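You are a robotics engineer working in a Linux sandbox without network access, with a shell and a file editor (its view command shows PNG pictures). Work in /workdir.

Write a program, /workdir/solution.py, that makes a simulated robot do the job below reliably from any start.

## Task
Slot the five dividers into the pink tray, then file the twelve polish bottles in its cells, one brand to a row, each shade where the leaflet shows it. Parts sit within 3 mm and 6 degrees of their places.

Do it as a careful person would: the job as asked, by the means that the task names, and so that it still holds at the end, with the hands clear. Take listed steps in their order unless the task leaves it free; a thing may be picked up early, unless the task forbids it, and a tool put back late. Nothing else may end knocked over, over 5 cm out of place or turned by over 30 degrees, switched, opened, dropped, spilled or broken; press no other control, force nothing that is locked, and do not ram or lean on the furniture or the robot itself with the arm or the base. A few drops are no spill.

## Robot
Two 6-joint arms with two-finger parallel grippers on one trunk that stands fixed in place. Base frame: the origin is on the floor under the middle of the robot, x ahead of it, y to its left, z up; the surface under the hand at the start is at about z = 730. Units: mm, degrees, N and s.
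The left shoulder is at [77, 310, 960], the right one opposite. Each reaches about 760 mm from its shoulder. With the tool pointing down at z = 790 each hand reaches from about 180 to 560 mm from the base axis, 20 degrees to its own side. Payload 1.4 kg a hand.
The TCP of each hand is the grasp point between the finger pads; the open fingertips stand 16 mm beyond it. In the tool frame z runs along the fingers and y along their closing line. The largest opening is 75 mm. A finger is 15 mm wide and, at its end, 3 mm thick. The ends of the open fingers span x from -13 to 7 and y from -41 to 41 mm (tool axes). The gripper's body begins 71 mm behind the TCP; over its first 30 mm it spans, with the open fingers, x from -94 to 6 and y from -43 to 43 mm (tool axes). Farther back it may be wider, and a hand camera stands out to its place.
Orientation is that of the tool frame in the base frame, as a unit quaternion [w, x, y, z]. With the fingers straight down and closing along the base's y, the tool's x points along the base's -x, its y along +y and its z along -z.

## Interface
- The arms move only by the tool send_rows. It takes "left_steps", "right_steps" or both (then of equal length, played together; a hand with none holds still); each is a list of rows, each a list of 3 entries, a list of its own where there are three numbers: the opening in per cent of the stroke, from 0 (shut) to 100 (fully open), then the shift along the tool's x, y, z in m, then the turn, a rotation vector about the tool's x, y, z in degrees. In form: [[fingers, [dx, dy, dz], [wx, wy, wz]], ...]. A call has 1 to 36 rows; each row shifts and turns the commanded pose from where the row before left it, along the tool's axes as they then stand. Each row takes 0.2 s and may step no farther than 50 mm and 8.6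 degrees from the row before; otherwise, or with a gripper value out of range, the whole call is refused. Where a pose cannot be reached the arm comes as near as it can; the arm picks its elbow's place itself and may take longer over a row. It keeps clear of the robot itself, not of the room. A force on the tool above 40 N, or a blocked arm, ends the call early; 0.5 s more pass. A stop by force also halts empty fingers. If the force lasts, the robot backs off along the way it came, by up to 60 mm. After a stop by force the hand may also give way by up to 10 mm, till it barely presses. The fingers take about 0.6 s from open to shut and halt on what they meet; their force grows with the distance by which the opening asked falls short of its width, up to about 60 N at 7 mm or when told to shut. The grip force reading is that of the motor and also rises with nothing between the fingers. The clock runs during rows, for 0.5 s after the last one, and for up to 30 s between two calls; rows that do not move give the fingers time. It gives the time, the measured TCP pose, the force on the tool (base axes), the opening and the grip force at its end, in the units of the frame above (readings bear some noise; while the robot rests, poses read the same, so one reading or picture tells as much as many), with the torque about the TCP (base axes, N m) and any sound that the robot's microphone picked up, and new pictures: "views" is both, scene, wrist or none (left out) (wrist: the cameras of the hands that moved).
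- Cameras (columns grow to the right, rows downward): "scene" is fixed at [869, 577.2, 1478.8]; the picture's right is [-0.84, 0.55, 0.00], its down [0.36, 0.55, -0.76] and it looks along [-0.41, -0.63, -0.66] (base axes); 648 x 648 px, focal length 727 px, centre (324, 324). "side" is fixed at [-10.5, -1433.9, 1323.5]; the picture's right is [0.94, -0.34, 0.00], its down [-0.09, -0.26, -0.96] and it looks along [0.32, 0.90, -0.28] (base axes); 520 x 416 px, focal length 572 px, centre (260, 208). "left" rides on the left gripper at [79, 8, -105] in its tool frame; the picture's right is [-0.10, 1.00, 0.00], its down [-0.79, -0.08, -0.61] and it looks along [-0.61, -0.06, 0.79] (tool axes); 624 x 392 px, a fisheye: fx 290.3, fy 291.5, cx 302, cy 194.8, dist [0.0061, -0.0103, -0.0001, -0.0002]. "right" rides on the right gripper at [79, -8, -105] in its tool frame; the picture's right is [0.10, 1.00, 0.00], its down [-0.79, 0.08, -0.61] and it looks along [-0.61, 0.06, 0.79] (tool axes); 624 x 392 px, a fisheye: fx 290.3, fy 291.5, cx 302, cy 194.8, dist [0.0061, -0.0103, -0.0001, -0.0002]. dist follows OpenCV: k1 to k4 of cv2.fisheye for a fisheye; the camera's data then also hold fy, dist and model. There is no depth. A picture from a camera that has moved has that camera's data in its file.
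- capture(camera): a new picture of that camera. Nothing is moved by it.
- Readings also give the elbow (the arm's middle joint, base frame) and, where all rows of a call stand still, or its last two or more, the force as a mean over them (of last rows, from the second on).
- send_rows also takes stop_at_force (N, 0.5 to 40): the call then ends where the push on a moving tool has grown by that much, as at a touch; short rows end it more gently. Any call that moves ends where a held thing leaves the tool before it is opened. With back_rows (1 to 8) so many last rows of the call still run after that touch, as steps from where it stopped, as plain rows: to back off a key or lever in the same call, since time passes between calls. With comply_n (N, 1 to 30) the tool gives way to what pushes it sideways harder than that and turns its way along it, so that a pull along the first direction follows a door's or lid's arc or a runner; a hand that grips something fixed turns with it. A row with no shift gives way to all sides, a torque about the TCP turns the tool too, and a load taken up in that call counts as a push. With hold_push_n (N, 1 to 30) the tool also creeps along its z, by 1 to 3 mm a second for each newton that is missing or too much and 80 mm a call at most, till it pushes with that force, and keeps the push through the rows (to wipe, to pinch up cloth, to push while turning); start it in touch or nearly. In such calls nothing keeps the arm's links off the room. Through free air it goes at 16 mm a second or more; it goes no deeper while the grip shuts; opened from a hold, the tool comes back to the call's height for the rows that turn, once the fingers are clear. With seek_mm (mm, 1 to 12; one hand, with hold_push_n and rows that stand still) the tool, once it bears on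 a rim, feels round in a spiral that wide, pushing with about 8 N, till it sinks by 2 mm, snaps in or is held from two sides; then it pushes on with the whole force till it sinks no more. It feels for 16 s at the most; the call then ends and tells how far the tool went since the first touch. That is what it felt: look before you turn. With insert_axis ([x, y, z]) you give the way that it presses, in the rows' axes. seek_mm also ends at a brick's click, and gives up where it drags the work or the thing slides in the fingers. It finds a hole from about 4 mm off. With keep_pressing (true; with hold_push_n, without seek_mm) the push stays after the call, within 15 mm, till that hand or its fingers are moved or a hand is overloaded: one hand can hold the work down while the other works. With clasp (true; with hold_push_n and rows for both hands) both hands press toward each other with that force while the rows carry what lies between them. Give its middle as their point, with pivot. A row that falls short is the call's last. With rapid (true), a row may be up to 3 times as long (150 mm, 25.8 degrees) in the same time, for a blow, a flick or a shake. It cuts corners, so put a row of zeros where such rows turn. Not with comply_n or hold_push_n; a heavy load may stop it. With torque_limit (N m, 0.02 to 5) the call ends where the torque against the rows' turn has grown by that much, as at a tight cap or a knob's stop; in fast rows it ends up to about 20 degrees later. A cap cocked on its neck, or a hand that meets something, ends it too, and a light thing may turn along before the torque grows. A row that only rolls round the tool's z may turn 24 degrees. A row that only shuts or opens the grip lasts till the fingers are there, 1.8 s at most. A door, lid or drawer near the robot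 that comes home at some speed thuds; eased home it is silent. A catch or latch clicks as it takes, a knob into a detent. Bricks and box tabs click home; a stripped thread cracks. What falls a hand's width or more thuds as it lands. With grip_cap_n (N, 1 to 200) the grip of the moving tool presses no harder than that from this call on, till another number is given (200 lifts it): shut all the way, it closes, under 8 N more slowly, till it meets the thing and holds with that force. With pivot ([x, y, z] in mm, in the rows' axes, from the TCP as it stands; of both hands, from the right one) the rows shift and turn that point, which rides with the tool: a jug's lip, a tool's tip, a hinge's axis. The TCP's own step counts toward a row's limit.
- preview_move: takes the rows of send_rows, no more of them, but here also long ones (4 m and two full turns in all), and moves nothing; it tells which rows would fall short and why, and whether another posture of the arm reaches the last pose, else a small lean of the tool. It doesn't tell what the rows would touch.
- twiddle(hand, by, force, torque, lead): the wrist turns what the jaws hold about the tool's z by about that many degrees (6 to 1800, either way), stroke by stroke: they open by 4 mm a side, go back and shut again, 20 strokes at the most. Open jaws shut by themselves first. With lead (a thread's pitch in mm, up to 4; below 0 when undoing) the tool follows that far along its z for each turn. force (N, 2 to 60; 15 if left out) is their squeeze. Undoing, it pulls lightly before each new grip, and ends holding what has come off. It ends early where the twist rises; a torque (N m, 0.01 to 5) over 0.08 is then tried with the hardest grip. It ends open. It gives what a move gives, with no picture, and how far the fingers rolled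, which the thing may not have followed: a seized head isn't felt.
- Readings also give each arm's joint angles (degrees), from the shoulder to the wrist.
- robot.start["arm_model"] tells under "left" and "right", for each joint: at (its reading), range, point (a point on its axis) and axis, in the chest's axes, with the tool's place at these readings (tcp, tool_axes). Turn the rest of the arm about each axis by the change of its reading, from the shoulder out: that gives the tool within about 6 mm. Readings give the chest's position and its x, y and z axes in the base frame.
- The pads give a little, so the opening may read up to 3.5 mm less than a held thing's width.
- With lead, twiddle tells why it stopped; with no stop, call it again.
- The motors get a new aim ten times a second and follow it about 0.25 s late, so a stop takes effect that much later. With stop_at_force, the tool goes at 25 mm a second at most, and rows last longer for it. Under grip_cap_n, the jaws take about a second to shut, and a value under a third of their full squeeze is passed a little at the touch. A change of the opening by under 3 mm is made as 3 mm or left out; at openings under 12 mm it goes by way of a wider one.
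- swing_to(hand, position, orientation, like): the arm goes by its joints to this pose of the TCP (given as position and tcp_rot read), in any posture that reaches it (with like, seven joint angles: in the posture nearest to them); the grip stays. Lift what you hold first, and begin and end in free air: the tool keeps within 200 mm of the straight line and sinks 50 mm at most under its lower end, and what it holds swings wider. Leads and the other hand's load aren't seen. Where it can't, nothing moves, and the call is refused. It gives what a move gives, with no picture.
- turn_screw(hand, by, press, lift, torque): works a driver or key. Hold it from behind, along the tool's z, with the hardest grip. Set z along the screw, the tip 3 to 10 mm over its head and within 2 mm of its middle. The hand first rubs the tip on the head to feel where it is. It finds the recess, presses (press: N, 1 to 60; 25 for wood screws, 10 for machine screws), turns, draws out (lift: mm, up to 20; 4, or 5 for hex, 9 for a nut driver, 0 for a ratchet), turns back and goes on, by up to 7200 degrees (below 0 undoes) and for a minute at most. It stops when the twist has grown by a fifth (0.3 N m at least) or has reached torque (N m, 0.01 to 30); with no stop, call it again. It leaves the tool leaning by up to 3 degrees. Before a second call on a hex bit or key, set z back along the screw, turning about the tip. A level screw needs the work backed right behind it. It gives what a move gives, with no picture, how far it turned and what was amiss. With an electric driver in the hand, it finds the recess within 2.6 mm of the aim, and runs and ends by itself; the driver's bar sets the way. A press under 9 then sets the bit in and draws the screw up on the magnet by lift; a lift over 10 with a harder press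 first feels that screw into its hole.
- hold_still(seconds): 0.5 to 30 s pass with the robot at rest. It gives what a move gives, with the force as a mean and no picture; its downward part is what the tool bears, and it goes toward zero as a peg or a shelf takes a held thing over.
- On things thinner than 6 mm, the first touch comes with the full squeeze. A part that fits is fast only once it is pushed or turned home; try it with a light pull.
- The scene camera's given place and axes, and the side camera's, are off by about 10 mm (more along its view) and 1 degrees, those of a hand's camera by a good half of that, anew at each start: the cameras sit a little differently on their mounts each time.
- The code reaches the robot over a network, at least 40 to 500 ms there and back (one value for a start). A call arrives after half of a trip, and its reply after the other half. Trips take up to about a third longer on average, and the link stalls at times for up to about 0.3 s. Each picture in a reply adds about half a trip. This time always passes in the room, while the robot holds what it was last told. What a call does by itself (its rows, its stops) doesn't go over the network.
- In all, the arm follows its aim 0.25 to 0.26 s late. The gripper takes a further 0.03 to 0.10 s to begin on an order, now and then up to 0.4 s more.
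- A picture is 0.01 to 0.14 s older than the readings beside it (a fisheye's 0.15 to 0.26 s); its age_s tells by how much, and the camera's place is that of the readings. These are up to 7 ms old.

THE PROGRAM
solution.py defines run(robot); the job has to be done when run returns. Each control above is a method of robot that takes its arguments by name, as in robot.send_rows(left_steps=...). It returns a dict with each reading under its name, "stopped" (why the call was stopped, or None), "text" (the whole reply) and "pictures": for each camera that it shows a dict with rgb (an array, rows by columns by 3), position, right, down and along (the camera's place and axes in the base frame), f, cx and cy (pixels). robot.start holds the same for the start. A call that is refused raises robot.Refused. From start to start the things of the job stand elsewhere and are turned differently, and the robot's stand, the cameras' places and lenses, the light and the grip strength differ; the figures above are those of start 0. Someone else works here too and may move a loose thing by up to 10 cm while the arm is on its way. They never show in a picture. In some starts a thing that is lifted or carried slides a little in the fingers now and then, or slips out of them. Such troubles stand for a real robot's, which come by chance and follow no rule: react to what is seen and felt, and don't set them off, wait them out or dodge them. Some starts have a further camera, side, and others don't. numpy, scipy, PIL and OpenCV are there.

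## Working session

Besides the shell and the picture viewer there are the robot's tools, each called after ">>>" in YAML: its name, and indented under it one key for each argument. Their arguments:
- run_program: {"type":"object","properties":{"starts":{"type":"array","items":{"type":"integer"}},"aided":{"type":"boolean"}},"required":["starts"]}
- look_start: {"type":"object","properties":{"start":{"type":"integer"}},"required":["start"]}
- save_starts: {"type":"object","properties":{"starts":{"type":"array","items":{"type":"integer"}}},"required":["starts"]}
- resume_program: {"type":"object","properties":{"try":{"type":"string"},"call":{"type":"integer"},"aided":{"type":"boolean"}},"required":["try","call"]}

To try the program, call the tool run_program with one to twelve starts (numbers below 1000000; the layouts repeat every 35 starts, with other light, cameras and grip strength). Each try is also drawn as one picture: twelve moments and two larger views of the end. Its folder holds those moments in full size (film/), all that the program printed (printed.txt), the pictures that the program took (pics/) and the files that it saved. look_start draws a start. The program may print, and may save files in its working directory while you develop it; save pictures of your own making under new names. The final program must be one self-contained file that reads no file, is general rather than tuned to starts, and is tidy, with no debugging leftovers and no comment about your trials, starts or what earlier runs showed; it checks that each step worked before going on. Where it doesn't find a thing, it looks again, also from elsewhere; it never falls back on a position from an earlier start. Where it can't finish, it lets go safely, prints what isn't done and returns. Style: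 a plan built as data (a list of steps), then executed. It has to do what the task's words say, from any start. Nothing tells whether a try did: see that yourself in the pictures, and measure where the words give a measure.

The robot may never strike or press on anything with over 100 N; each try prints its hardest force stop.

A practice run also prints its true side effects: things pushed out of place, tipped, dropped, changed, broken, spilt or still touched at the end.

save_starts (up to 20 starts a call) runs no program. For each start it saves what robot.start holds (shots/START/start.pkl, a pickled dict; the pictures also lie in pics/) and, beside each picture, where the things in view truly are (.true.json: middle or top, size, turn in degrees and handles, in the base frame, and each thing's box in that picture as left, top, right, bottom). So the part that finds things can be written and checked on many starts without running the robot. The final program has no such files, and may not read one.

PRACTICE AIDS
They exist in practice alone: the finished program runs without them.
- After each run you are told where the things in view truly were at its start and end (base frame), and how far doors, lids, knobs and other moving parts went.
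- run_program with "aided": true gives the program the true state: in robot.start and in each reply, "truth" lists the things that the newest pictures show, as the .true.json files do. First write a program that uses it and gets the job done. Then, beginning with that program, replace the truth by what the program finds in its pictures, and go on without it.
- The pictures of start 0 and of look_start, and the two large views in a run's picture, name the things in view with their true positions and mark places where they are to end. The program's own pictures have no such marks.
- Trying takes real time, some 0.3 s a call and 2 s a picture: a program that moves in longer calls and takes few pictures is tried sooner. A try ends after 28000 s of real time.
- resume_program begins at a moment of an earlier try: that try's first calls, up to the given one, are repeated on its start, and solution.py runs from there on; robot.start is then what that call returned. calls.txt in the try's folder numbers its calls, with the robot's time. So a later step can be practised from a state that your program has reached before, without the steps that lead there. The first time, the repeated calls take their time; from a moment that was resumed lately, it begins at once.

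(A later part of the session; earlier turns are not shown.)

```bash
cd /workdir; cat src/i_divider.py src/j_bottle.py src/k_leaflet.py
```

```text
# ---------------------------------------------------------------- dividers

PITCH = 41.0


class Divider:
    """A white plate that stands on its edge, its length along its x."""
    HEIGHT, THICKNESS, NOTCH = 26.0, 2.0, 6.0
    turns = (0, 180)

    def __init__(self, length, slots, notches=()):
        self.length, self.slots = length, slots
        self.solids = [Solid.upright((length / 2, self.THICKNESS / 2), 0, self.HEIGHT)]
        self.ends = grid([-length / 2, length / 2], [0], [0])
        self.feet = [Solid.upright((6, 9), 0, 10, 0, (side * (length / 2 - 15), 0)) for side in (-1, 1)]
        self.middle = self.HEIGHT / 2 * Z
        ends = np.sort(np.r_[-length / 2, length / 2, [x + side * self.NOTCH / 2 for x in notches for side in (-1, 1)]])
        top = ends[:, None] * X + self.HEIGHT * Z
        self.outline = Outline.join([Outline.line(a, b, Y, 'ridge', 2.5) for a, b in zip(top[::2], top[1::2])]
                                    + [Outline.line(p - 0.4 * Y, p + 0.4 * Y, (-1) ** k * X, 'end', 0.25, 0.1)
                                       for k, p in enumerate(top)])

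    def grips(self, pose):
        """Pinches on the top edge from which the hand's camera sees the near end; a hand short of room leans aside."""
        from_end, azimuth, tilt, lean = grid([58, 46, 34, 22], [0, 180], np.arange(-20, 51, 5), [0, -3, 3, -6, 6]).T
        pads = (from_end - self.length / 2)[:, None] * heading(azimuth) + (self.HEIGHT - 7) * Z
        holding = pinch(pads, azimuth, tilt, 7)
        return Grips(shift(pads) @ turn(0, lean) @ shift(-pads) @ holding, holding, np.full(len(pads), self.THICKNESS),
                     (58 - from_end) / 8 + np.abs(tilt - 5) / 15 + np.abs(lean) / 1.5)

    def way_in(self, place, grip):
        """The near end dips into its slot first and nudges the tray along, so that the far end clears the rim."""
        flip, half = turn(2, 180 * (grip.holding[0, 0] > 0)), self.length / 2

        def over(ahead, height, rise):
            return place @ flip @ shift([ahead - half, 0, height]) @ turn(1, -np.degrees(rise / self.length)) @ shift(half * X) @ flip

        return [Stage([over(11, 44, 8)], (14, 14, 14)), Stage([over(4.2, 29, 8)], (2.4, 1.4, 4)),
                Stage([over(-2.6, 17.5, 8), over(-2.6, 13, 4)], (6, 5, 4), False), Stage([over(-2, -2, 0)], (6, 5, 6), False)]

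    def fit(self, pose, views, table):
        """The pose that the edges show, and its match; in a slot a divider can only be too high, elsewhere it is level."""
        for slot in (table.tray @ slot @ turn(2, k) for slot in self.slots for k in self.turns):
            if np.abs(apply(pose, self.ends) - apply(slot, self.ends)).max() < 8:
                return refine(self, slot, views, (0.7, 0.7, 3, 0.02, 2, 0.3), (5, 3, 2, 1))
        level = flat_pose(*pose[:2, 3], table.footing(pose[:3, 3]), bearing(pose[:3, 0]))
        return refine(self, level, views, (6, 6, 0.05, 0.02, 0.02, 6), (5, 3, 2, 1))

    def fit_held(self, pose, view):
        return refine(self, pose, [view], (3, 1.5, 0.05, 0.02, 0.02, 1), (4, 2, 1))

    def match_edges(self, view, pose, reach):
        lines = Profiles(view, self.outline.placed(pose), max(reach, 2))
        white = lines.colours.min(-1)
        nearest = max(view.scale_at(point) for point in apply(pose, self.outline.points[::8]))
        half = int(np.clip(round(0.9 * self.THICKNESS * nearest), 2, 6))
        rising = lines.at(white, 2 - half) - lines.at(white, -2 - half)
        falling = lines.at(white, half - 2) - lines.at(white, half + 2)
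        ridge = np.sqrt(np.maximum(rising, 0) * np.maximum(falling, 0))
        pale = lines.at(white > 0.75 * lines.colours.max(-1), 0)
        score = np.where((self.outline.kinds == 'ridge')[:, None], ridge * pale, lines.rise(white))
        found, pixels = lines.best(score, 12)
        return self.outline.points[found], pixels[found], lines.normals[found], view.shows(lines.pixels).sum()


LONG = Divider(160.0, [flat_pose(x, 0, TRAY_FLOOR, 90) for x in (PITCH / 2, -PITCH / 2)], (-PITCH, 0, PITCH))
SHORT = Divider(119.0, [flat_pose(0, y, TRAY_FLOOR, 0) for y in (0, PITCH, -PITCH)])


def find_dividers(views, table, shapes):
    """Poses of standing dividers of these shapes, from the white ridges that the views agree on."""
    steps = np.arange(-330.0, 331)
    plane = table.board @ shift(Divider.HEIGHT * Z)
    points = grid(steps, steps, [0])
    total, weight = np.zeros((2, len(steps), len(steps)), np.float32)
    for view in views:
        ridges = cv2.morphologyEx((view.rgb * view.gain).min(-1), cv2.MORPH_TOPHAT, np.ones((7, 7), np.uint8))
        pixels = view.project(apply(plane, points)).reshape(len(steps), -1, 2)
        total += view.shows(pixels) * np.minimum(view.lookup(ridges, pixels), 50)
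        weight += view.shows(pixels)
    free = (box_distance(points, np.eye(4), BOARD_HALF) < -3) & ~table.in_tray(apply(plane, points))
    evidence = total / (weight + 0.3) * free.reshape(weight.shape)
    found = []
    for shape in shapes:
        best, length = (-np.inf, None), int(shape.length)
        for yaw in np.arange(0, 180, 2.0):
            rotation = cv2.getRotationMatrix2D((330, 330), -yaw, 1)
            turned = cv2.blur(cv2.warpAffine(evidence, rotation, evidence.shape), (2, 1))
            on, piece = (cv2.blur(turned, (1, n)) for n in (length, 15))
            within, beyond = ([np.roll(piece, side * (length // 2 + out), 0) for side in (-1, 1)] for out in (-8, 8))
            score = np.minimum(on, 2 * np.minimum(*within)) - sum(beyond) / 4 - np.maximum(np.roll(on, 7, 1), np.roll(on, -7, 1))
            if score.max() > best[0]:
                best = (score.max(), plane @ turn(2, yaw) @ shift(points[score.argmax()] - shape.HEIGHT * Z))
        pose, match = shape.fit(best[1], views, table)
        found.append(pose if match.share > 0.7 else None)
        if match.share > 0.7:
            evidence.ravel()[box_distance(apply(plane, points), pose, np.array([length / 2, 0])) < 6] = 0
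    return found
# ----------------------------------------------------------------- bottles

LIQUID_HEIGHT = 24.0


def perceived(colours):
    """Lab values of colours, with lightness counting half."""
    flat = np.float32(np.clip(colours, 0, 255) / 255).reshape(-1, 1, 3)
    return cv2.cvtColor(flat, cv2.COLOR_RGB2Lab).reshape(np.shape(colours)) * np.float32([0.5, 1, 1])


PALETTE = perceived(grid(*[np.arange(4, 256, 8)] * 3))


def palette_index(colours):
    levels = np.clip(colours, 0, 255).astype(np.int32) >> 3
    return levels[..., 0] << 10 | levels[..., 1] << 5 | levels[..., 2]


def tone(colour, lights, wood=(0,), glare=(0,), tolerance=7.0):
    """For each palette entry, its likeness to a colour in several lights, with mirrored wood and glare on it."""
    light, wood, glare = grid(lights, wood, glare).T[..., None]
    looks = perceived((light * np.array(colour) + wood * WOOD_COLOUR) * (1 - glare) + 235 * glare)
    apart = np.min([np.square(PALETTE - look).sum(1) for look in looks], 0)
    return np.float32(1 / (1 + apart / (2 * tolerance ** 2)) ** 2)


GROUND = np.max([tone(WOOD_COLOUR, (0.7, 0.85, 1, 1.15, 1.3), tolerance=4), tone(MAT_COLOUR, (0.7, 0.85, 1, 1.2), tolerance=3),
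                 tone((235, 230, 225), (0.7, 0.85, 1, 1.1), tolerance=4), tone((235, 65, 155), (0.5, 0.7, 0.9, 1.1))], 0)


def hull_points(profile, squareness=2.0, depth=1.0):
    """Points round a convex body, from its half widths at several heights and the shape of its section."""
    circle = heading(np.arange(4, 360, 9.0))[:, :2]
    section = circle / np.linalg.norm(circle, squareness, axis=1, keepdims=True) * [1, depth]
    return np.vstack([np.c_[half * section, np.full(len(section), z)] for z, half in profile])


def silhouettes(parts, eye, spacing=2.0):
    """The edges of stacked convex parts that can be seen from the eye; glass hides nothing."""
    sight = unit(40 * Z - eye)
    across = unit(np.cross(sight, X if abs(sight[2]) > 0.7 else Z))
    axes = np.stack([across, np.cross(sight, across), sight], 1)

    def flat(points):
        seen = (points - eye) @ axes
        return seen[:, :2] / seen[:, 2:] * np.linalg.norm(40 * Z - eye)

    lines, covers = [], []
    for kind in sorted(parts, key=lambda kind: abs(np.clip(eye[2], *parts[kind][[0, -1], 2]) - eye[2]) - (kind == 'glass')):
        order = cv2.convexHull(np.float32(flat(parts[kind])), returnPoints=False).ravel()
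        loop = parts[kind][np.r_[order, order[0]]]
        corners = flat(loop)
        sides = np.diff(corners, axis=0)
        run = np.r_[0, np.cumsum(np.linalg.norm(sides, axis=1))]
        at = np.linspace(0, run[-1], int(run[-1] / spacing), endpoint=False)
        points = np.stack([np.interp(at, run, loop[:, k]) for k in range(3)], 1)
        line = Outline(points, unit(np.roll(points, -1, 0) - np.roll(points, 1, 0)), unit(points.mean(0) - points),
                       np.full(len(points), kind))
        for normals, limits in covers:
            line = line.only((flat(line.points) @ normals.T - limits).max(1, initial=-1) > 1)
        lines.append(line)
        if kind != 'glass':
            normals = unit(sides[:, ::-1] * [1, -1])
            covers.append((normals, (normals * corners[:-1]).sum(1)))
    return Outline.join(lines)


class Brand:
    """The make of a bottle: its size, the white ring on its top, its parts, and the colours of cap and collar."""

    def __init__(self, size, turns, ring, parts, tones):
        self.half, self.height = np.array(size[:2]) / 2, size[2]
        self.turns, self.parts, self.tones = turns, parts, tones
        self.neck, self.width = parts['cap'][0, 2], 2 * parts['cap'][0, 0]
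        circle = heading(np.arange(0, 360, 18.0))
        self.ring = Outline(ring[0] * circle + ring[1] * Z, np.cross(Z, circle), -circle, np.full(len(circle), 'ring'))
        marks = [np.vstack([grid([16, 24, 31], [0.7 * self.half[1]], [-50, 0, 50], [0.06]),
                            grid([16, 28], [self.half[0] + 3], [-90, 90], [-0.06])]),
                 grid(self.neck + np.array([5, 15, 25]), [self.width / 2], [-40, 0, 40], [0.035 * ('cap' in tones)]),
                 grid([self.neck - 2], [self.width / 2], [-50, 0, 50], [0.06 * ('collar' in tones)]),
                 grid([self.height], [3], [0, 120, 240], [0.07])]
        self.marks, self.mark_parts = np.vstack(marks), np.repeat(range(len(marks)), [len(part) for part in marks])
        girth = self.half[0] * (1.12 if 'glass' in parts else 1)
        self.solids = [Solid.upright((girth, girth), 0, self.neck - 3, girth),
                       Solid.upright((self.width / 2,) * 2, self.neck - 3, self.height, self.width / 2)]

    def standing_grips(self):
        azimuth, tilt = grid(np.arange(0, 360, 10), [-20, -10, 0, 10, 20, 28, 35, 41, 47, 53]).T
        poses = pinch((self.height - 12) * Z, azimuth, tilt, 11)
        return Grips(poses, poses, np.full(len(poses), self.width), np.abs(tilt - 15) / 15)

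    def lying_grips(self):
        """Pinches on the cap or the body of a bottle that lies with its x downward."""
        height, flip, swing, tilt, beyond = grid([self.height - 12, self.neck + 12, 28, 17, 7], [-1, 1], [-24, -12, 0, 12, 24],
                                                 np.r_[-50:41:10, 45, 49, 53], [7, 2]).T
        on_cap = height > self.neck
        poses = pinch(height[:, None] * Z, 90 - 90 * flip + swing, tilt + 90 * flip, beyond)
        cost = np.abs(swing) / 8 + (7 - beyond) / 2 + ~on_cap * (2 + (28 - height) / 10)
        grips = Grips(poses, poses, np.where(on_cap, self.width, 2 * self.half[1]), cost)
        return grips[~on_cap | (clearance(carried(poses, hand_balls(0, self.width)), self.solids[:1]) > 0)]


BLACK_TONE = tone((22, 18, 15), (0.6, 1, 1.6), glare=(0, 0.1))
SILVER = Brand((33, 31, 80), (0, 180), (8.1, 79.4), {
    'glass': hull_points([(0, 15.4), (2, 16.3), (20, 16), (32, 15.3), (39, 13.5), (43, 10)], 5, 0.93),
    'liquid': hull_points([(7.8, 10.5), (20, 13.1), (30, 14.1), (36, 13.7), (43.6, 9.3)], 2.65, 0.94),
    'collar': hull_points([(44.8, 10), (48.5, 10)]),
    'cap': hull_points([(48.5, 9), (79.3, 9)])}, {'collar': BLACK_TONE})
BLACK = Brand((29, 29, 84), range(0, 360, 15), (7, 84), {
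    'liquid': hull_points([(5.2, 10.5), (14, 10.9), (24, 10.5), (34, 10), (39.4, 6.3)]),
    'collar': hull_points([(40, 8.7), (44, 8.7)]),
    'cap': hull_points([(44, 8.4), (83.5, 8.4)])}, {'collar': tone((50, 110, 110), (0.6, 1, 1.3)), 'cap': BLACK_TONE})
GOLD = Brand((26, 26, 72), range(0, 360, 90), (7, 72), {
    'glass': hull_points([(0, 12.3), (2, 12.9), (33, 12.9), (36, 12), (38.5, 8)], 7),
    'liquid': hull_points([(7.6, 6.5), (20, 9.5), (28, 10.1), (32, 10.1), (36, 7)], 4),
    'cap': hull_points([(38.6, 8.5), (71.5, 8.5)])}, {'cap': tone((150, 95, 30), (0.6, 0.8, 1, 1.25, 1.5), glare=(0, 0.15))})


class Bottle:
    """One shade of a brand."""
    ends = grid([0], [0], [0, 40])

    def __init__(self, brand, colour):
        self.brand, self.printed = brand, perceived(0.8 * np.array(colour) + 15)
        self.tones = dict(brand.tones, liquid=tone(colour, (0.35, 0.5, 0.7), (0.03, 0.2), (0, 0.15)),
                          ring=tone(colour, (0.8, 1.05), glare=(0, 0.2, 0.4, 0.55)))
        like = np.array([self.tones.get(kind, np.full(len(PALETTE), 0.2)) for kind in ('liquid', 'cap', 'collar', 'ring')])
        self.odds = np.float32(like / (like + GROUND + 0.3))
        self.solids, self.turns, self.middle = brand.solids, brand.turns, brand.height / 2 * Z

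    def grips(self, pose):
        return self.brand.standing_grips() if is_upright(pose) else self.brand.lying_grips()

    def way_in(self, place, grip):
        return way_down(place, (1.8, 1.8, 6))

    def fit(self, pose, views, table, reaches=(5, 3, 2, 1.5)):
        """The pose that the edges show, and its match; a bottle stands level unless a tilt fits far better."""
        about = pose @ shift(LIQUID_HEIGHT * Z)
        if not is_upright(pose):
            return refine(self, pose, views, (3, 6, 6, 12, 6, 0.02), reaches, about)
        level = flat_pose(*pose[:2, 3], table.footing(pose[:3, 3]), bearing(pose[:3, 0]))
        standing = refine(self, level, views, (6, 6, 0.05, 0.02, 0.02, 0.02), reaches)
        if standing[1].share > 0.55:
            return standing
        tilted = refine(self, pose, views, (6, 6, 3, 6, 6, 0.02), reaches, about)
        return tilted if tilted[1].share > standing[1].share + 0.1 else standing

    def fit_held(self, pose, view):
        return refine(self, pose, [view], (2, 0.7, 2.5, 0.5, 4, 0.5), (6, 4, 2.5, 1.5, 1), view.tool)

    def face_score(self, pose, view):
        """How plainly a view shows edges where those of the glass's foot and of the liquid would be."""
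        outline = silhouettes(self.brand.parts, apply(inverse(pose), view.eye), 1.5)
        outline = outline.only(np.isin(outline.kinds, ('glass', 'liquid')))
        lines = Profiles(view, outline.placed(pose), 0)
        looks = cv2.blur(perceived(lines.colours), (1, 5))
        step = np.linalg.norm(lines.rise(looks, 1) + lines.rise(looks, 2), axis=-1)[:, 0] / 2
        ridge = np.linalg.norm(lines.at(looks, 0) - (lines.at(looks, 3) + lines.at(looks, -3)) / 2, axis=-1)[:, 0]
        edge = np.hypot(step, ridge)
        glass = lines.shown[:, 0] & (outline.kinds == 'glass') & (outline.points[:, 2] < 18)
        liquid = lines.shown[:, 0] & (outline.kinds == 'liquid')
        return (edge / (edge + 3))[glass].sum() / max(glass.sum(), 10) + 0.1 * step[liquid].sum() / max(liquid.sum(), 10)

    def fit_faces(self, pose, views):
        """The pose of a standing bottle, turned as the views show its flat faces."""
        yaws = np.arange(0, self.turns[1], 6.0)
        scores = np.zeros(len(yaws))
        for view in views:
            own = refine(self, pose, [view], (0.7, 0.7, 0.05, 0.02, 0.02, 0.02), (1.5, 1))[0]
            scores += [self.face_score(own @ turn(2, yaw), view) for yaw in yaws]
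        fine = np.arange(0, self.turns[1], 0.25)
        smooth = np.exp(-0.5 * (wrap(fine[:, None] - yaws, self.turns[1]) / 7.5) ** 2) @ scores
        return pose @ turn(2, fine[smooth.argmax()])

    def outline(self, eye, spacing):
        outline = silhouettes({kind: part for kind, part in self.brand.parts.items() if kind != 'glass'}, eye, spacing)
        if unit(eye - self.brand.height * Z)[2] < 0.25:
            return outline
        return Outline.join([outline.only(outline.points[:, 2] < self.brand.height - 2), self.brand.ring])

    def match_edges(self, view, pose, reach):
        outline = self.outline(apply(inverse(pose), view.eye), max(2.0, 2.5 / view.scale_at(pose[:3, 3])))
        lines = Profiles(view, outline.placed(pose), max(reach, 1.5))
        index, looks = palette_index(lines.colours), perceived(lines.colours)
        like = np.full(index.shape, 0.2, np.float32)
        for kind, likeness in self.tones.items():
            like[outline.kinds == kind] = likeness[index[outline.kinds == kind]]
        inside, outside = np.maximum(lines.at(like, 3), lines.at(like, 5)), lines.at(like, -4)
        step = np.linalg.norm(lines.rise(looks), axis=-1) * np.sqrt(inside) * (inside >= outside)
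        white = lines.colours.min(-1)
        ridge = 0.2 * (lines.at(white, 0) - np.maximum(lines.at(white, -4), lines.at(white, 4))) * np.sqrt(lines.at(like, 6))
        found, pixels = lines.best(np.where((outline.kinds == 'ring')[:, None], ridge, step), 3.5)
        return outline.points[found], pixels[found], lines.normals[found], view.shows(lines.pixels).sum()


BOTTLES = {'red': Bottle(SILVER, (215, 35, 25)), 'grey': Bottle(SILVER, (150, 175, 190)),
           'pink': Bottle(SILVER, (240, 125, 175)), 'blue': Bottle(SILVER, (20, 50, 175)),
           'orange': Bottle(BLACK, (235, 100, 25)), 'white': Bottle(BLACK, (225, 222, 220)),
           'purple': Bottle(BLACK, (90, 30, 150)), 'green': Bottle(BLACK, (40, 150, 55)),
           'yellow': Bottle(GOLD, (230, 195, 30)), 'teal': Bottle(GOLD, (15, 135, 145)),
           'brown': Bottle(GOLD, (85, 40, 25)), 'black': Bottle(GOLD, (28, 26, 28))}
# ----------------------------------------------------------------- leaflet


class Leaflet:
    """The sheet on its easel. Its frame lies in the sheet, at the middle of its foot, with x up the page."""
    LEAN, HALF_WIDTH, HEIGHT = 60.0, 210.0, 297.0
    PLAN, PLAN_HALF, PLAN_PITCH = np.array([64.1, -151.6, 0]), np.array([34.4, 45.6]), 22.2
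    FOOT = turn(1, -LEAN) @ shift(6.5 * X)
    solids = [block([0, -HALF_WIDTH, -8], [HEIGHT, HALF_WIDTH, 0]),
              block([25, -HALF_WIDTH, 0], [170, HALF_WIDTH, 35]).placed(inverse(FOOT))]

    def __init__(self):
        foot = [np.array([0, side * self.HALF_WIDTH, 0]) for side in (-1, 1)]
        self.outline = Outline.join(
            [Outline.line(*foot, X, 'sheet', 6), *(Outline.line(p, p + 60 * X, -unit(p), 'sheet') for p in foot)]
            + [Outline.line(*(self.PLAN + corner(self.PLAN_HALF, j, 0) for j in (k, k + 1)), FACES[k], 'plan', 3) for k in range(4)])

    def match_edges(self, view, pose, reach):
        lines = Profiles(view, self.outline.placed(pose), max(reach, 2))
        paper = (lines.colours.min(-1) > 0.72 * lines.colours.max(-1)) & (lines.colours[..., 0] > 0.93 * lines.colours[..., 1])
        contrast = np.where((self.outline.kinds == 'plan')[:, None], lines.colours[..., 1], lines.colours[..., 0])
        found, pixels = lines.best(lines.rise(contrast) * lines.at(paper, 5) * ~lines.at(paper, -4), 20)
        return self.outline.points[found], pixels[found], lines.normals[found], view.shows(lines.pixels).sum()

    def find(self, views, board):
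        """The sheet's pose, from its two rows of four pink pictures, or None."""
        up, across = np.array([50, 65, 80, 100, 125, 170, 185, 200]), np.arange(-420, 421, 6.0)
        points, along = grid(up, across, [0]), np.arange(-204, 205, 6.0)
        pictures = (np.abs(wrap(along - 50, 100.5)) < 40) & (np.abs(up - 125) > 30)[:, None]
        pattern = np.float32(pictures - pictures.mean())
        votes = []
        for view in views:
            red, blue = tints(view.rgb * view.gain)
            votes.append(np.float32(((red > 0.22) & (blue > 0.03)) - 0.4) * view.clear)
        best = (0, None)
        for x, yaw in grid(np.arange(180, 340, 7), np.arange(-21, 22, 3)):
            plane = board @ flat_pose(x, 0, MAT_TOP - BOARD_TOP, yaw) @ self.FOOT
            flat = sum(view.lookup(vote, view.project(apply(plane, points))) for view, vote in zip(views, votes))
            score = cv2.matchTemplate(flat.reshape(len(up), -1), pattern, cv2.TM_CCORR)[0]
            if score.max() > best[0]:
                best = (score.max(), plane @ shift((across[score.argmax()] - along[0]) * Y))
        if best[1] is None:
            return None
        pose, match = refine(self, best[1], views, (10, 10, 1, 0.2, 0.7, 3), (12, 8, 5, 3, 2), best[1] @ inverse(self.FOOT))
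        return pose if match.share > 0.3 else None

    def read(self, views, pose):
        """The shades' names by rows from the back and from left to right, or None where they aren't plain."""
        cells = self.PLAN + grid([1, 0, -1], [1.5, 0.5, -0.5, -1.5], [0]) * self.PLAN_PITCH
        spots = cells[:, None] + grid([-1.5, 0, 1.5], [-1.5, 0, 1.5], [0])
        margin = self.PLAN + grid([-42, 46], np.linspace(-40, 40, 9), [0])
        costs = []
        for view in views:
            own, match = refine(self, pose, [view], (2, 2, 0.5, 0.1, 0.1, 0.3), (3, 2))
            pixels, around = view.project(apply(own, spots.reshape(-1, 3))), view.project(apply(own, margin))
            if match.found > 40 and view.shows(around).mean() > 0.5 and view.scale_at(apply(pose, self.PLAN)) > 0.55:
                paper = np.median(view.colours(around)[view.shows(around)], 0)
                looks = perceived(np.median(view.colours(pixels).reshape(len(cells), -1, 3), 1) * 235 / paper)
                cost = np.array([np.linalg.norm(looks - bottle.printed, axis=1) for bottle in BOTTLES.values()]).T
                costs.append(np.where(view.shows(pixels).reshape(len(cells), -1).all(1)[:, None], np.minimum(cost, 30), 30))
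        if not costs:
            return None
        cost = np.mean(costs, 0) / 2 + np.min(costs, 0) / 2
        rows = [[name for name, bottle in BOTTLES.items() if bottle.brand is brand] for brand in (SILVER, BLACK, GOLD)]
        column = {name: k for k, name in enumerate(BOTTLES)}

        def row_cost(row, names):
            return sum(cost[4 * row + k, column[name]] for k, name in enumerate(names))

        orders = [[min(itertools.permutations(names), key=lambda order: row_cost(row, order)) for row, names in enumerate(brands)]
                  for brands in itertools.permutations(rows)]
        best = min(orders, key=lambda order: sum(row_cost(*row) for row in enumerate(order)))
        return best if max(row_cost(*row) for row in enumerate(best)) < 4 * 22 else None


LEAFLET = Leaflet()
```

```bash
cd /workdir; cat src/l_search.py src/m_space.py src/n_scene.py
```

```text
# ------------------------------------------------------- looking for bottles


def likeness(shape, poses, views):
    """For each pose, how much the colours in the views are those of the bottle's parts there, and not beside it."""
    total, weight = np.zeros((2, len(poses)))
    height, radius, angle, share = shape.brand.marks.T
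    axis, middle = poses[:, None, :3, 2], apply(poses, height[:, None] * Z)
    ahead, aside = (radius[:, None] * heading(angle)).T[:2, :, None]
    for view in views:
        sight = unit(view.eye - middle[:, :1])
        across = unit(np.cross(axis, sight))
        pixels = view.project(middle + ahead * np.cross(across, axis) + aside * across)
        shown = share * view.shows(pixels) * (((sight * axis).sum(-1) > 0.3) | (height < shape.brand.height - 1))
        shown *= min(view.scale_at(middle[0, 0]), 1.5) ** 2
        total += (shown * shape.odds[shape.brand.mark_parts, palette_index(view.colours(pixels))]).sum(1)
        weight += np.maximum(shown, 0).sum(1)
    return total / (weight + 0.2)


class Floor:
    """The area in which things may be, with the colours that the views show at several heights over it."""
    CELL = 4.0

    def __init__(self, views, board, sheet):
        along, across = np.arange(-190, 341, self.CELL), np.arange(-420, 421, self.CELL)
        self.points = apply(board, grid(along, across, [-BOARD_TOP])).reshape(len(along), -1, 3)
        foot = apply(inverse(sheet @ inverse(Leaflet.FOOT)), self.points)
        self.open = (foot[..., 0] < 0) | (np.abs(foot[..., 1]) > Leaflet.HALF_WIDTH)
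        self.views, self.levels = views, {}

    def evidence(self, odds, height, size):
        """Map of how well the views agree, at a height, on colours with high odds."""
        if height not in self.levels:
            points = self.points + height * Z
            pixels = [view.project(points) for view in self.views]
            self.levels[height] = (np.int16([palette_index(view.colours(at)) for view, at in zip(self.views, pixels)]),
                                   np.float32([view.shows(at) * np.minimum(view.scale_at(points), 1.5) ** 2
                                               for view, at in zip(self.views, pixels)]))
        index, weight = self.levels[height]
        return cv2.blur((odds[index] * weight).sum(0) / (weight.sum(0) + 0.1), (size, size))

    def peaks(self, evidence, count):
        evidence = evidence * self.open
        evidence *= evidence >= cv2.dilate(evidence, np.ones((7, 7), np.uint8))
        return self.points.reshape(-1, 3)[np.argsort(-evidence.ravel())[:count]]

    def standing_spots(self, shape):
        liquid, cap, _, disc = shape.odds
        stack = self.evidence(liquid, 760, 4) * self.evidence(cap, 790, 2) * self.evidence(disc, 733 + shape.brand.height, 2)
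        return self.peaks(stack - cv2.blur(stack, (15, 15)), 6)

    def lying_spots(self, shape):
        neck = self.evidence(shape.odds[1], 746, 3) if 'cap' in shape.tones else self.evidence(shape.odds[2], 746, 2)
        neck = cv2.morphologyEx(neck, cv2.MORPH_TOPHAT, np.ones((7, 7), np.uint8))
        near = cv2.dilate(neck, cv2.getStructuringElement(cv2.MORPH_ELLIPSE, (19, 19)))
        return self.peaks(self.evidence(shape.odds[0], 746, 5) * near, 6)


def standing_guesses(shape, spots, views, table):
    """The likeliest upright poses near the spots."""
    near = spots[:, None] + grid(np.arange(-6, 7, 3), np.arange(-6, 7, 3), [0])
    poses = shift(near * [1, 1, 0] + table.footing(near)[..., None] * Z)
    return likeliest(shape, poses, views, 3)


def lying_guesses(shape, spots, views, table):
    """The likeliest poses, each pointing another way, in which a bottle lies or leans with its liquid near the spots."""
    azimuth, swing, rise, x, y = grid(np.arange(0, 360, 30), [-8, 8], [0, 20], np.arange(-15, 16, 5), np.arange(-15, 16, 5)).T
    guesses = []
    for spot in spots:
        near = spot * [1, 1, 0] + np.c_[x, y, 0 * x]
        height = table.footing(near) + shape.brand.half[1] * np.cos(np.radians(rise)) + LIQUID_HEIGHT * np.sin(np.radians(rise))
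        poses = shift(near + height[:, None] * Z) @ turn(2, azimuth + swing) @ turn(1, 90 - rise) @ shift(-LIQUID_HEIGHT * Z)
        guesses += likeliest(shape, poses.reshape(12, -1, 4, 4), views, 6)
    return likeliest(shape, np.array(guesses)[:, None], views, 12)


def likeliest(shape, groups, views, count):
    """The best pose of each of the best groups of poses."""
    scores = likeness(shape, groups.reshape(-1, 4, 4), views).reshape(len(groups), -1)
    return [groups[k, scores[k].argmax()] for k in np.argsort(-scores.max(1))[:count]]


def find_bottles(names, views, table, sheet):
    """Poses of the bottles of these shades, wherever they stand or lie; those that aren't plain to see are left out."""
    floor, sightings, found = Floor(views, table.board, sheet), [], {}
    for spots, guesses, least in ((floor.standing_spots, standing_guesses, 0.17), (floor.lying_spots, lying_guesses, 0.07)):
        wanting = {BOTTLES[name].brand for name in names if name not in found}
        for shape in [BOTTLES[name] for name in names if BOTTLES[name].brand in wanting]:
            for guess in guesses(shape, spots(shape), views, table):
                pose, match = shape.fit(guess, closest(views, apply(guess, shape.middle)), table)
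                sightings += [(likeness(other, pose[None], views)[0] * match.share, name, pose)
                              for name, other in BOTTLES.items() if other.brand is shape.brand]
        found = {}
        find_bottles.all=sightings;find_bottles.sc={} #DBG
        for score, name, pose in sorted(sightings, key=lambda sighting: -sighting[0]):
            taken = any(np.linalg.norm((pose - other) @ [0, 0, LIQUID_HEIGHT, 1]) < 20 for other in found.values())
            if score > least and name not in found and not taken:
                found[name] = pose
                find_bottles.sc[name]=score #DBG
    return {name: pose for name, pose in found.items() if name in names}
# ---------------------------------------------------------------- planning

SAFE_LOW, SAFE_HIGH = JOINT_LOW + [3, 3, 22, 3, 3, 3], JOINT_HIGH - 3
HOVER = 36.0
TRAVEL_ROOM = 14.0


def strain(q):
    """Cost of joint angles near their limits, infinite beyond them."""
    slack = np.minimum(q - SAFE_LOW, SAFE_HIGH - q)
    cost = (np.exp(-np.maximum(slack, 0) / [6, 6, 16, 6, 6, 6]) * [2, 2, 4, 2, 2, 2]).sum(-1)
    return np.where(slack.min(-1) < 0, np.inf, cost)


def room(arm, q, width, solids, load=()):
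    """Least distance of an arm at joint angles q (n, 6), with balls that it carries, from the solids and its stand."""
    frames = links(arm.side, q)
    balls = np.concatenate([*(carried(frames[k], balls) for k, balls in LINK_BALLS.items()),
                            *(carried(frames[-1], balls) for balls in (hand_balls(arm.side, width), *load))], 1)
    return np.minimum(clearance(balls, STAND), clearance(carried(arm.pose_at(q) @ inverse(frames[-1]), balls), solids))


def route(arm, goal, width, solids, load=()):
    """Joint angles to pass through on a free way to the goal, or None."""
    ends = np.array([arm.link, goal])
    end_points, end_room = forward(arm.side, ends)[:, :3, 3], room(arm, ends, width, solids, load)
    free = {}

    def is_free(a, b):
        key = (a.tobytes(), b.tobytes())
        if key not in free:
            q = np.linspace(a, b, int(np.abs(b - a).max() / 1.5) + 2)
            apart = np.linalg.norm(forward(arm.side, q)[:, None, :3, 3] - end_points, axis=-1)
            needed = np.minimum((end_room - 2 + 0.1 * apart).min(1), TRAVEL_ROOM)
            free[key] = all((room(arm, q[k::3], width, solids, load) >= needed[k::3]).all() for k in range(min(3, len(q))))
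        return free[key]

    def detours(q):
        pose = forward(arm.side, q)
        inward = -heading(bearing(pose[:3, 3] - shoulder(arm.side)))
        up, back = grid([0, 25, 55, 90, 140], [0, 25, 60, 120]).T[:, 1:, None]
        joints = backward(arm.side, shift(up * Z + back * inward) @ pose)
        return [q, *joints[np.isfinite(strain(joints))]]

    ways = [(ends[0], a, b, ends[1]) for a in detours(ends[0]) for b in detours(ends[1])]
    lengths = np.linalg.norm(np.diff(forward(arm.side, np.array(ways))[..., :3, 3], axis=1), axis=-1).sum(1)
    for k in np.argsort(lengths):
        start, a, b, end = ways[k]
        if is_free(start, a) and is_free(b, end) and is_free(a, b):
            return [q for before, q in zip(ways[k], ways[k][1:]) if np.any(q != before)]
    return None


def rest_joints(arm):
    outward = -45 * arm.side
    return backward(arm.side, hand_pose(shoulder(arm.side) + 290 * heading(outward) + 20 * Z, outward))


def vantages(arm, point, azimuth, distance, tilt, solids):
    """Joint angles at which the hand's camera has a point in clear view, those nearest the wishes first."""
    swing, lean, farther = grid(np.arange(-90, 91, 15), np.arange(-20, 61, 10), [0, 40, 80, 140]).T
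    poses = hand_pose(0 * X, azimuth + swing, lean)
    sight = arm.mount[:3, 3] + (distance + farther)[:, None] * unit([-0.38, 0, 1])
    q = arm.joints_for(shift(point - np.einsum('nij,nj->ni', poses[:, :3, :3], sight)) @ poses)
    cost = strain(q) + np.abs(swing) / 20 + np.abs(lean - tilt) / 12 + farther / 30
    q = q[np.argsort(cost)[:np.isfinite(cost).sum()]]
    return q[room(arm, q, STROKE, solids) > TRAVEL_ROOM] if len(q) else q


@dataclass
class Move:
    """How a thing gets somewhere: by which arm, in which grip, and to which pose."""
    thing: Thing
    arm: Arm
    grip: Grips
    target: np.ndarray
    cost: float

    def sweep(self):
        """Balls that fill the hand where it takes the thing and where it leaves it, and the thing there."""
        tools = np.array([self.thing.pose @ self.grip.taking, self.target @ self.grip.holding])
        hand = carried(np.concatenate([tools, raised(tools, HOVER)]), hand_balls(self.arm.side, self.grip.opening))
        return np.vstack([*hand, *(solid.placed(self.target).balls() for solid in self.thing.shape.solids)])


def reach_costs(arms, tools, wanted):
    """Rough cost, for each arm, of reaching tool poses; only the wanted ones are examined."""
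    wanted = np.broadcast_to(wanted, (len(arms),) + tools.shape[:-2])
    costs = np.full(wanted.shape, np.inf)
    for arm, cost, chosen in zip(arms, costs, wanted):
        cost[chosen] = strain(arm.joints_for(tools[chosen], 0))
    return costs


def work_costs(arms, tools, openings, solids, wanted):
    """Cost, for each arm, of working at tool poses among the solids, and of hovering over them."""
    wanted, openings = np.broadcast_to(wanted, (len(arms),) + tools.shape[:-2]), np.broadcast_to(openings, tools.shape[:-2])
    costs = np.full((len(arms), openings.size), np.inf)
    tools, openings = tools.reshape(-1, 4, 4), openings.ravel()
    for arm, cost, chosen in zip(arms, costs, wanted):
        chosen = np.flatnonzero(chosen)
        for batch in np.array_split(chosen, len(chosen) // 300 + 1):
            cost[batch] = 0
            for height in (0, HOVER):
                if len(batch):
                    q = arm.joints_for(raised(tools[batch], height))
                    cost[batch] += strain(q) / 2
                    q, batch = q[np.isfinite(cost[batch])], batch[np.isfinite(cost[batch])]
                if len(batch):
                    least = room(arm, q, openings[batch], solids)
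                    cost[batch] += np.where(least < 1.5, np.inf, 8 * np.exp(-np.abs(least) / 4))
                    batch = batch[np.isfinite(cost[batch])]
    return costs.reshape(wanted.shape)


def choose_move(arms, thing, grips, picks, targets, solids, onward=None):
    """The easiest move to one of the targets, or None.

    picks is the cost of taking the thing by each arm in each grip, onward that of finishing from the target."""
    ends = [picks] if onward is None else [picks, onward]
    wanted = np.isfinite(ends).any(0)[:, None]

    def totals(costs):
        return sum((end[:, None] + costs).min((0, 2)) for end in ends)

    rough = np.concatenate([totals(reach_costs(arms, batch[:, None] @ grips.holding, wanted))
                            for batch in np.array_split(targets, len(targets) // 100 + 1)])
    order = np.argsort(rough)[:np.isfinite(rough).sum()]
    for batch in np.array_split(order, len(order) // 16 + 1)[:12] if len(order) else ():
        costs = work_costs(arms, targets[batch, None] @ grips.holding, grips.opening, solids, wanted)
        best = totals(costs).argmin()
        if np.isfinite(totals(costs)[best]):
            arm, grip = np.unravel_index((picks + costs[:, best]).argmin(), picks.shape)
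            return Move(thing, arms[arm], grips[grip], targets[batch[best]], totals(costs)[best])
    return None
# ---------------------------------------------------------- what is where

EASY, DETOUR = 14.0, 6.0


def cell(row, column):
    """A bottle's place in the tray's frame; rows count from the back, columns from the left."""
    return flat_pose((1 - row) * PITCH, (1.5 - column) * PITCH, TRAY_FLOOR, 90)


class Tray:
    """The tray as a thing that can be drawn nearer by one of its walls."""
    middle = TRAY_HEIGHT / 2 * Z
    solids = [Solid.upright(np.where(out[:2], TRAY_WALL / 2, TRAY_HALF), 0, TRAY_HEIGHT, 0, out[:2] * (TRAY_HALF - TRAY_WALL / 2))
              for out in FACES]

    def grips(self, pose):
        x, side, tilt = grid([-PITCH, 0], [-1, 1], np.arange(0, 46, 5)).T
        poses = pinch(np.c_[x, side * (TRAY_HALF[1] - TRAY_WALL / 2), 0 * x] + (TRAY_HEIGHT - 6) * Z, 0, tilt, 6)
        return Grips(poses, poses, np.full(len(poses), TRAY_WALL), tilt / 15)

    def fit(self, pose, views, table):
        return table.tray, views[-1].match['tray']


class Scene:
    """The things on the table as they were last seen, and how to move one among the others."""

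    def __init__(self, table, arms):
        self.table, self.arms = table, arms
        self.tray, self.home = Thing('tray', Tray(), table.tray), table.tray
        self.sheet, self.things, self.feet = None, [], []

    def follow_tray(self):
        """Let the things in the tray go along with what was last learnt of its place."""
        for thing in self.things:
            if thing.pose is not None and box_distance(thing.middle, self.tray.pose, TRAY_HALF) < 0:
                thing.pose = self.table.tray @ inverse(self.tray.pose) @ thing.pose
        self.tray.pose = self.table.tray

    def solids(self, *without):
        ground = [block([-900, -900, -100], [900, 900, MAT_TOP - BOARD_TOP]), block([*-BOARD_HALF, -100], [*BOARD_HALF, 0])]
        known = [thing for thing in (self.tray, *self.things) if thing.pose is not None and thing not in without]
        return ([solid.placed(self.table.board) for solid in ground] + [solid.placed(self.sheet) for solid in Leaflet.solids]
                + self.feet + [solid for thing in known for solid in thing.solids])

    def loose_bottles(self):
        return [thing for thing in self.things
                if isinstance(thing.shape, Bottle) and thing.pose is not None and not self.table.in_tray(thing.middle)]

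    def misplacement(self, thing):
        """How far a thing is from its place, in millimetres and in degrees."""
        centred = shift(thing.shape.middle)
        steps = [difference(thing.pose @ centred, self.table.tray @ thing.place @ turn(2, k) @ centred) for k in thing.shape.turns]
        if len(steps) > 4:
            return np.linalg.norm(steps[0][:3]), np.degrees(np.arccos(min(thing.pose[2, 2], 1)))
        return np.linalg.norm(steps[0][:3]), min(np.linalg.norm(step[3:]) for step in steps)

    def is_seated(self, thing):
        return thing.pose is not None and np.less(self.misplacement(thing), (2.2, 4)).all()

    def free_spots(self, thing, radius):
        """Points on the board with nothing else within a radius."""
        points = apply(self.table.board, grid(np.arange(-130, 131, 26), np.arange(-255, 256, 30), [0]))
        balls = np.concatenate([points[:, None] + [10 * Z, 35 * Z, 60 * Z], np.zeros((len(points), 3, 1))], -1)
        return points[(clearance(balls, self.solids(thing)[2:], 99) > radius) & ~self.table.in_tray(points)]

    def standing_places(self, thing, step):
        return (shift(self.free_spots(thing, 32))[:, None] @ turn(2, np.arange(0, 360, step))).reshape(-1, 4, 4)

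    def lying_places(self, thing):
        middles = shift(self.free_spots(thing, 55) + thing.shape.brand.half[1] * Z)[:, None] @ turn(2, np.arange(0, 360, 30))
        return middles.reshape(-1, 4, 4) @ turn(1, 90) @ shift(-thing.shape.middle)

    def picks(self, thing, solids):
        """A thing's grips, and the cost of taking it in each by each arm."""
        grips = thing.shape.grips(thing.pose)
        return grips, grips.cost + work_costs(self.arms, thing.pose @ grips.taking, grips.opening, solids, True)

    def own_move(self, thing, solids, tray):
        """The first move of the easiest way that stands a thing up or takes it to its place in a tray, or None."""
        grips, picks = self.picks(thing, solids)
        upright = is_upright(thing.pose)
        goals = tray @ thing.place @ turn(2, thing.shape.turns) if upright else self.standing_places(thing, 30)
        move = choose_move(self.arms, thing, grips, picks, goals, solids)
        if isinstance(thing.shape, Divider) or not np.isfinite(picks).any() or move and move.cost < EASY:
            return move
        stops = self.standing_places(thing, 20) if upright else self.lying_places(thing)
        some_goals = goals[::len(goals) // 40 | 1, None]
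        onward = work_costs(self.arms, some_goals @ grips.holding, grips.opening, solids, upright | (grips.cost < 1)).min(1)
        detour = choose_move(self.arms, thing, grips, picks, stops, solids, onward + grips.cost + DETOUR)
        return min(filter(None, (move, detour)), key=lambda move: move.cost, default=None)

    def tray_move(self, thing, without):
        """A move that draws the tray within reach for a thing and leaves it near where it was found, or None."""
        solids = self.solids(self.tray, thing, *without)
        targets = [self.home @ shift([-pull, 0, 0]) for pull in (0, 20, 30, 40)]
        moves = [(move.cost + 2 * k, k) for k, target in enumerate(targets) if (move := self.own_move(thing, solids, target))]
        if not moves or np.linalg.norm(difference(targets[min(moves)[1]], self.tray.pose)) < 6:
            return None
        solids = self.solids(self.tray, *without)
        return choose_move(self.arms, self.tray, *self.picks(self.tray, solids), targets[min(moves)[1]][None], solids)

    def clearing_move(self, bottle, sweep):
        """A move that takes a bottle out of the way of balls, or None."""
        solids = self.solids(bottle)
        if not is_upright(bottle.pose):
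            return self.own_move(bottle, solids, self.table.tray)
        places = self.standing_places(bottle, 30)
        apart = np.linalg.norm(places[:, None, :2, 3] - sweep[:, :2], axis=-1) - sweep[:, 3]
        return choose_move(self.arms, bottle, *self.picks(bottle, solids), places[apart.min(1) > 40], solids)

    def next_move(self, thing):
        """The next move toward getting a thing to its place: its own, or that of the tray or of a bottle in the way."""
        move = self.own_move(thing, self.solids(thing), self.table.tray)
        if move:
            return move
        others = [bottle for bottle in self.loose_bottles() if bottle is not thing]
        move = self.own_move(thing, self.solids(thing, *others), self.table.tray)
        if move is None and is_upright(thing.pose):
            move = self.tray_move(thing, others)
        if move is None:
            return None
        sweep = move.sweep()
        gap, bottle = min(((clearance(sweep[None], other.solids)[0], other) for other in others),
                          key=lambda pair: pair[0], default=(99, None))
        return self.clearing_move(bottle, sweep) if gap < 6 else move
```

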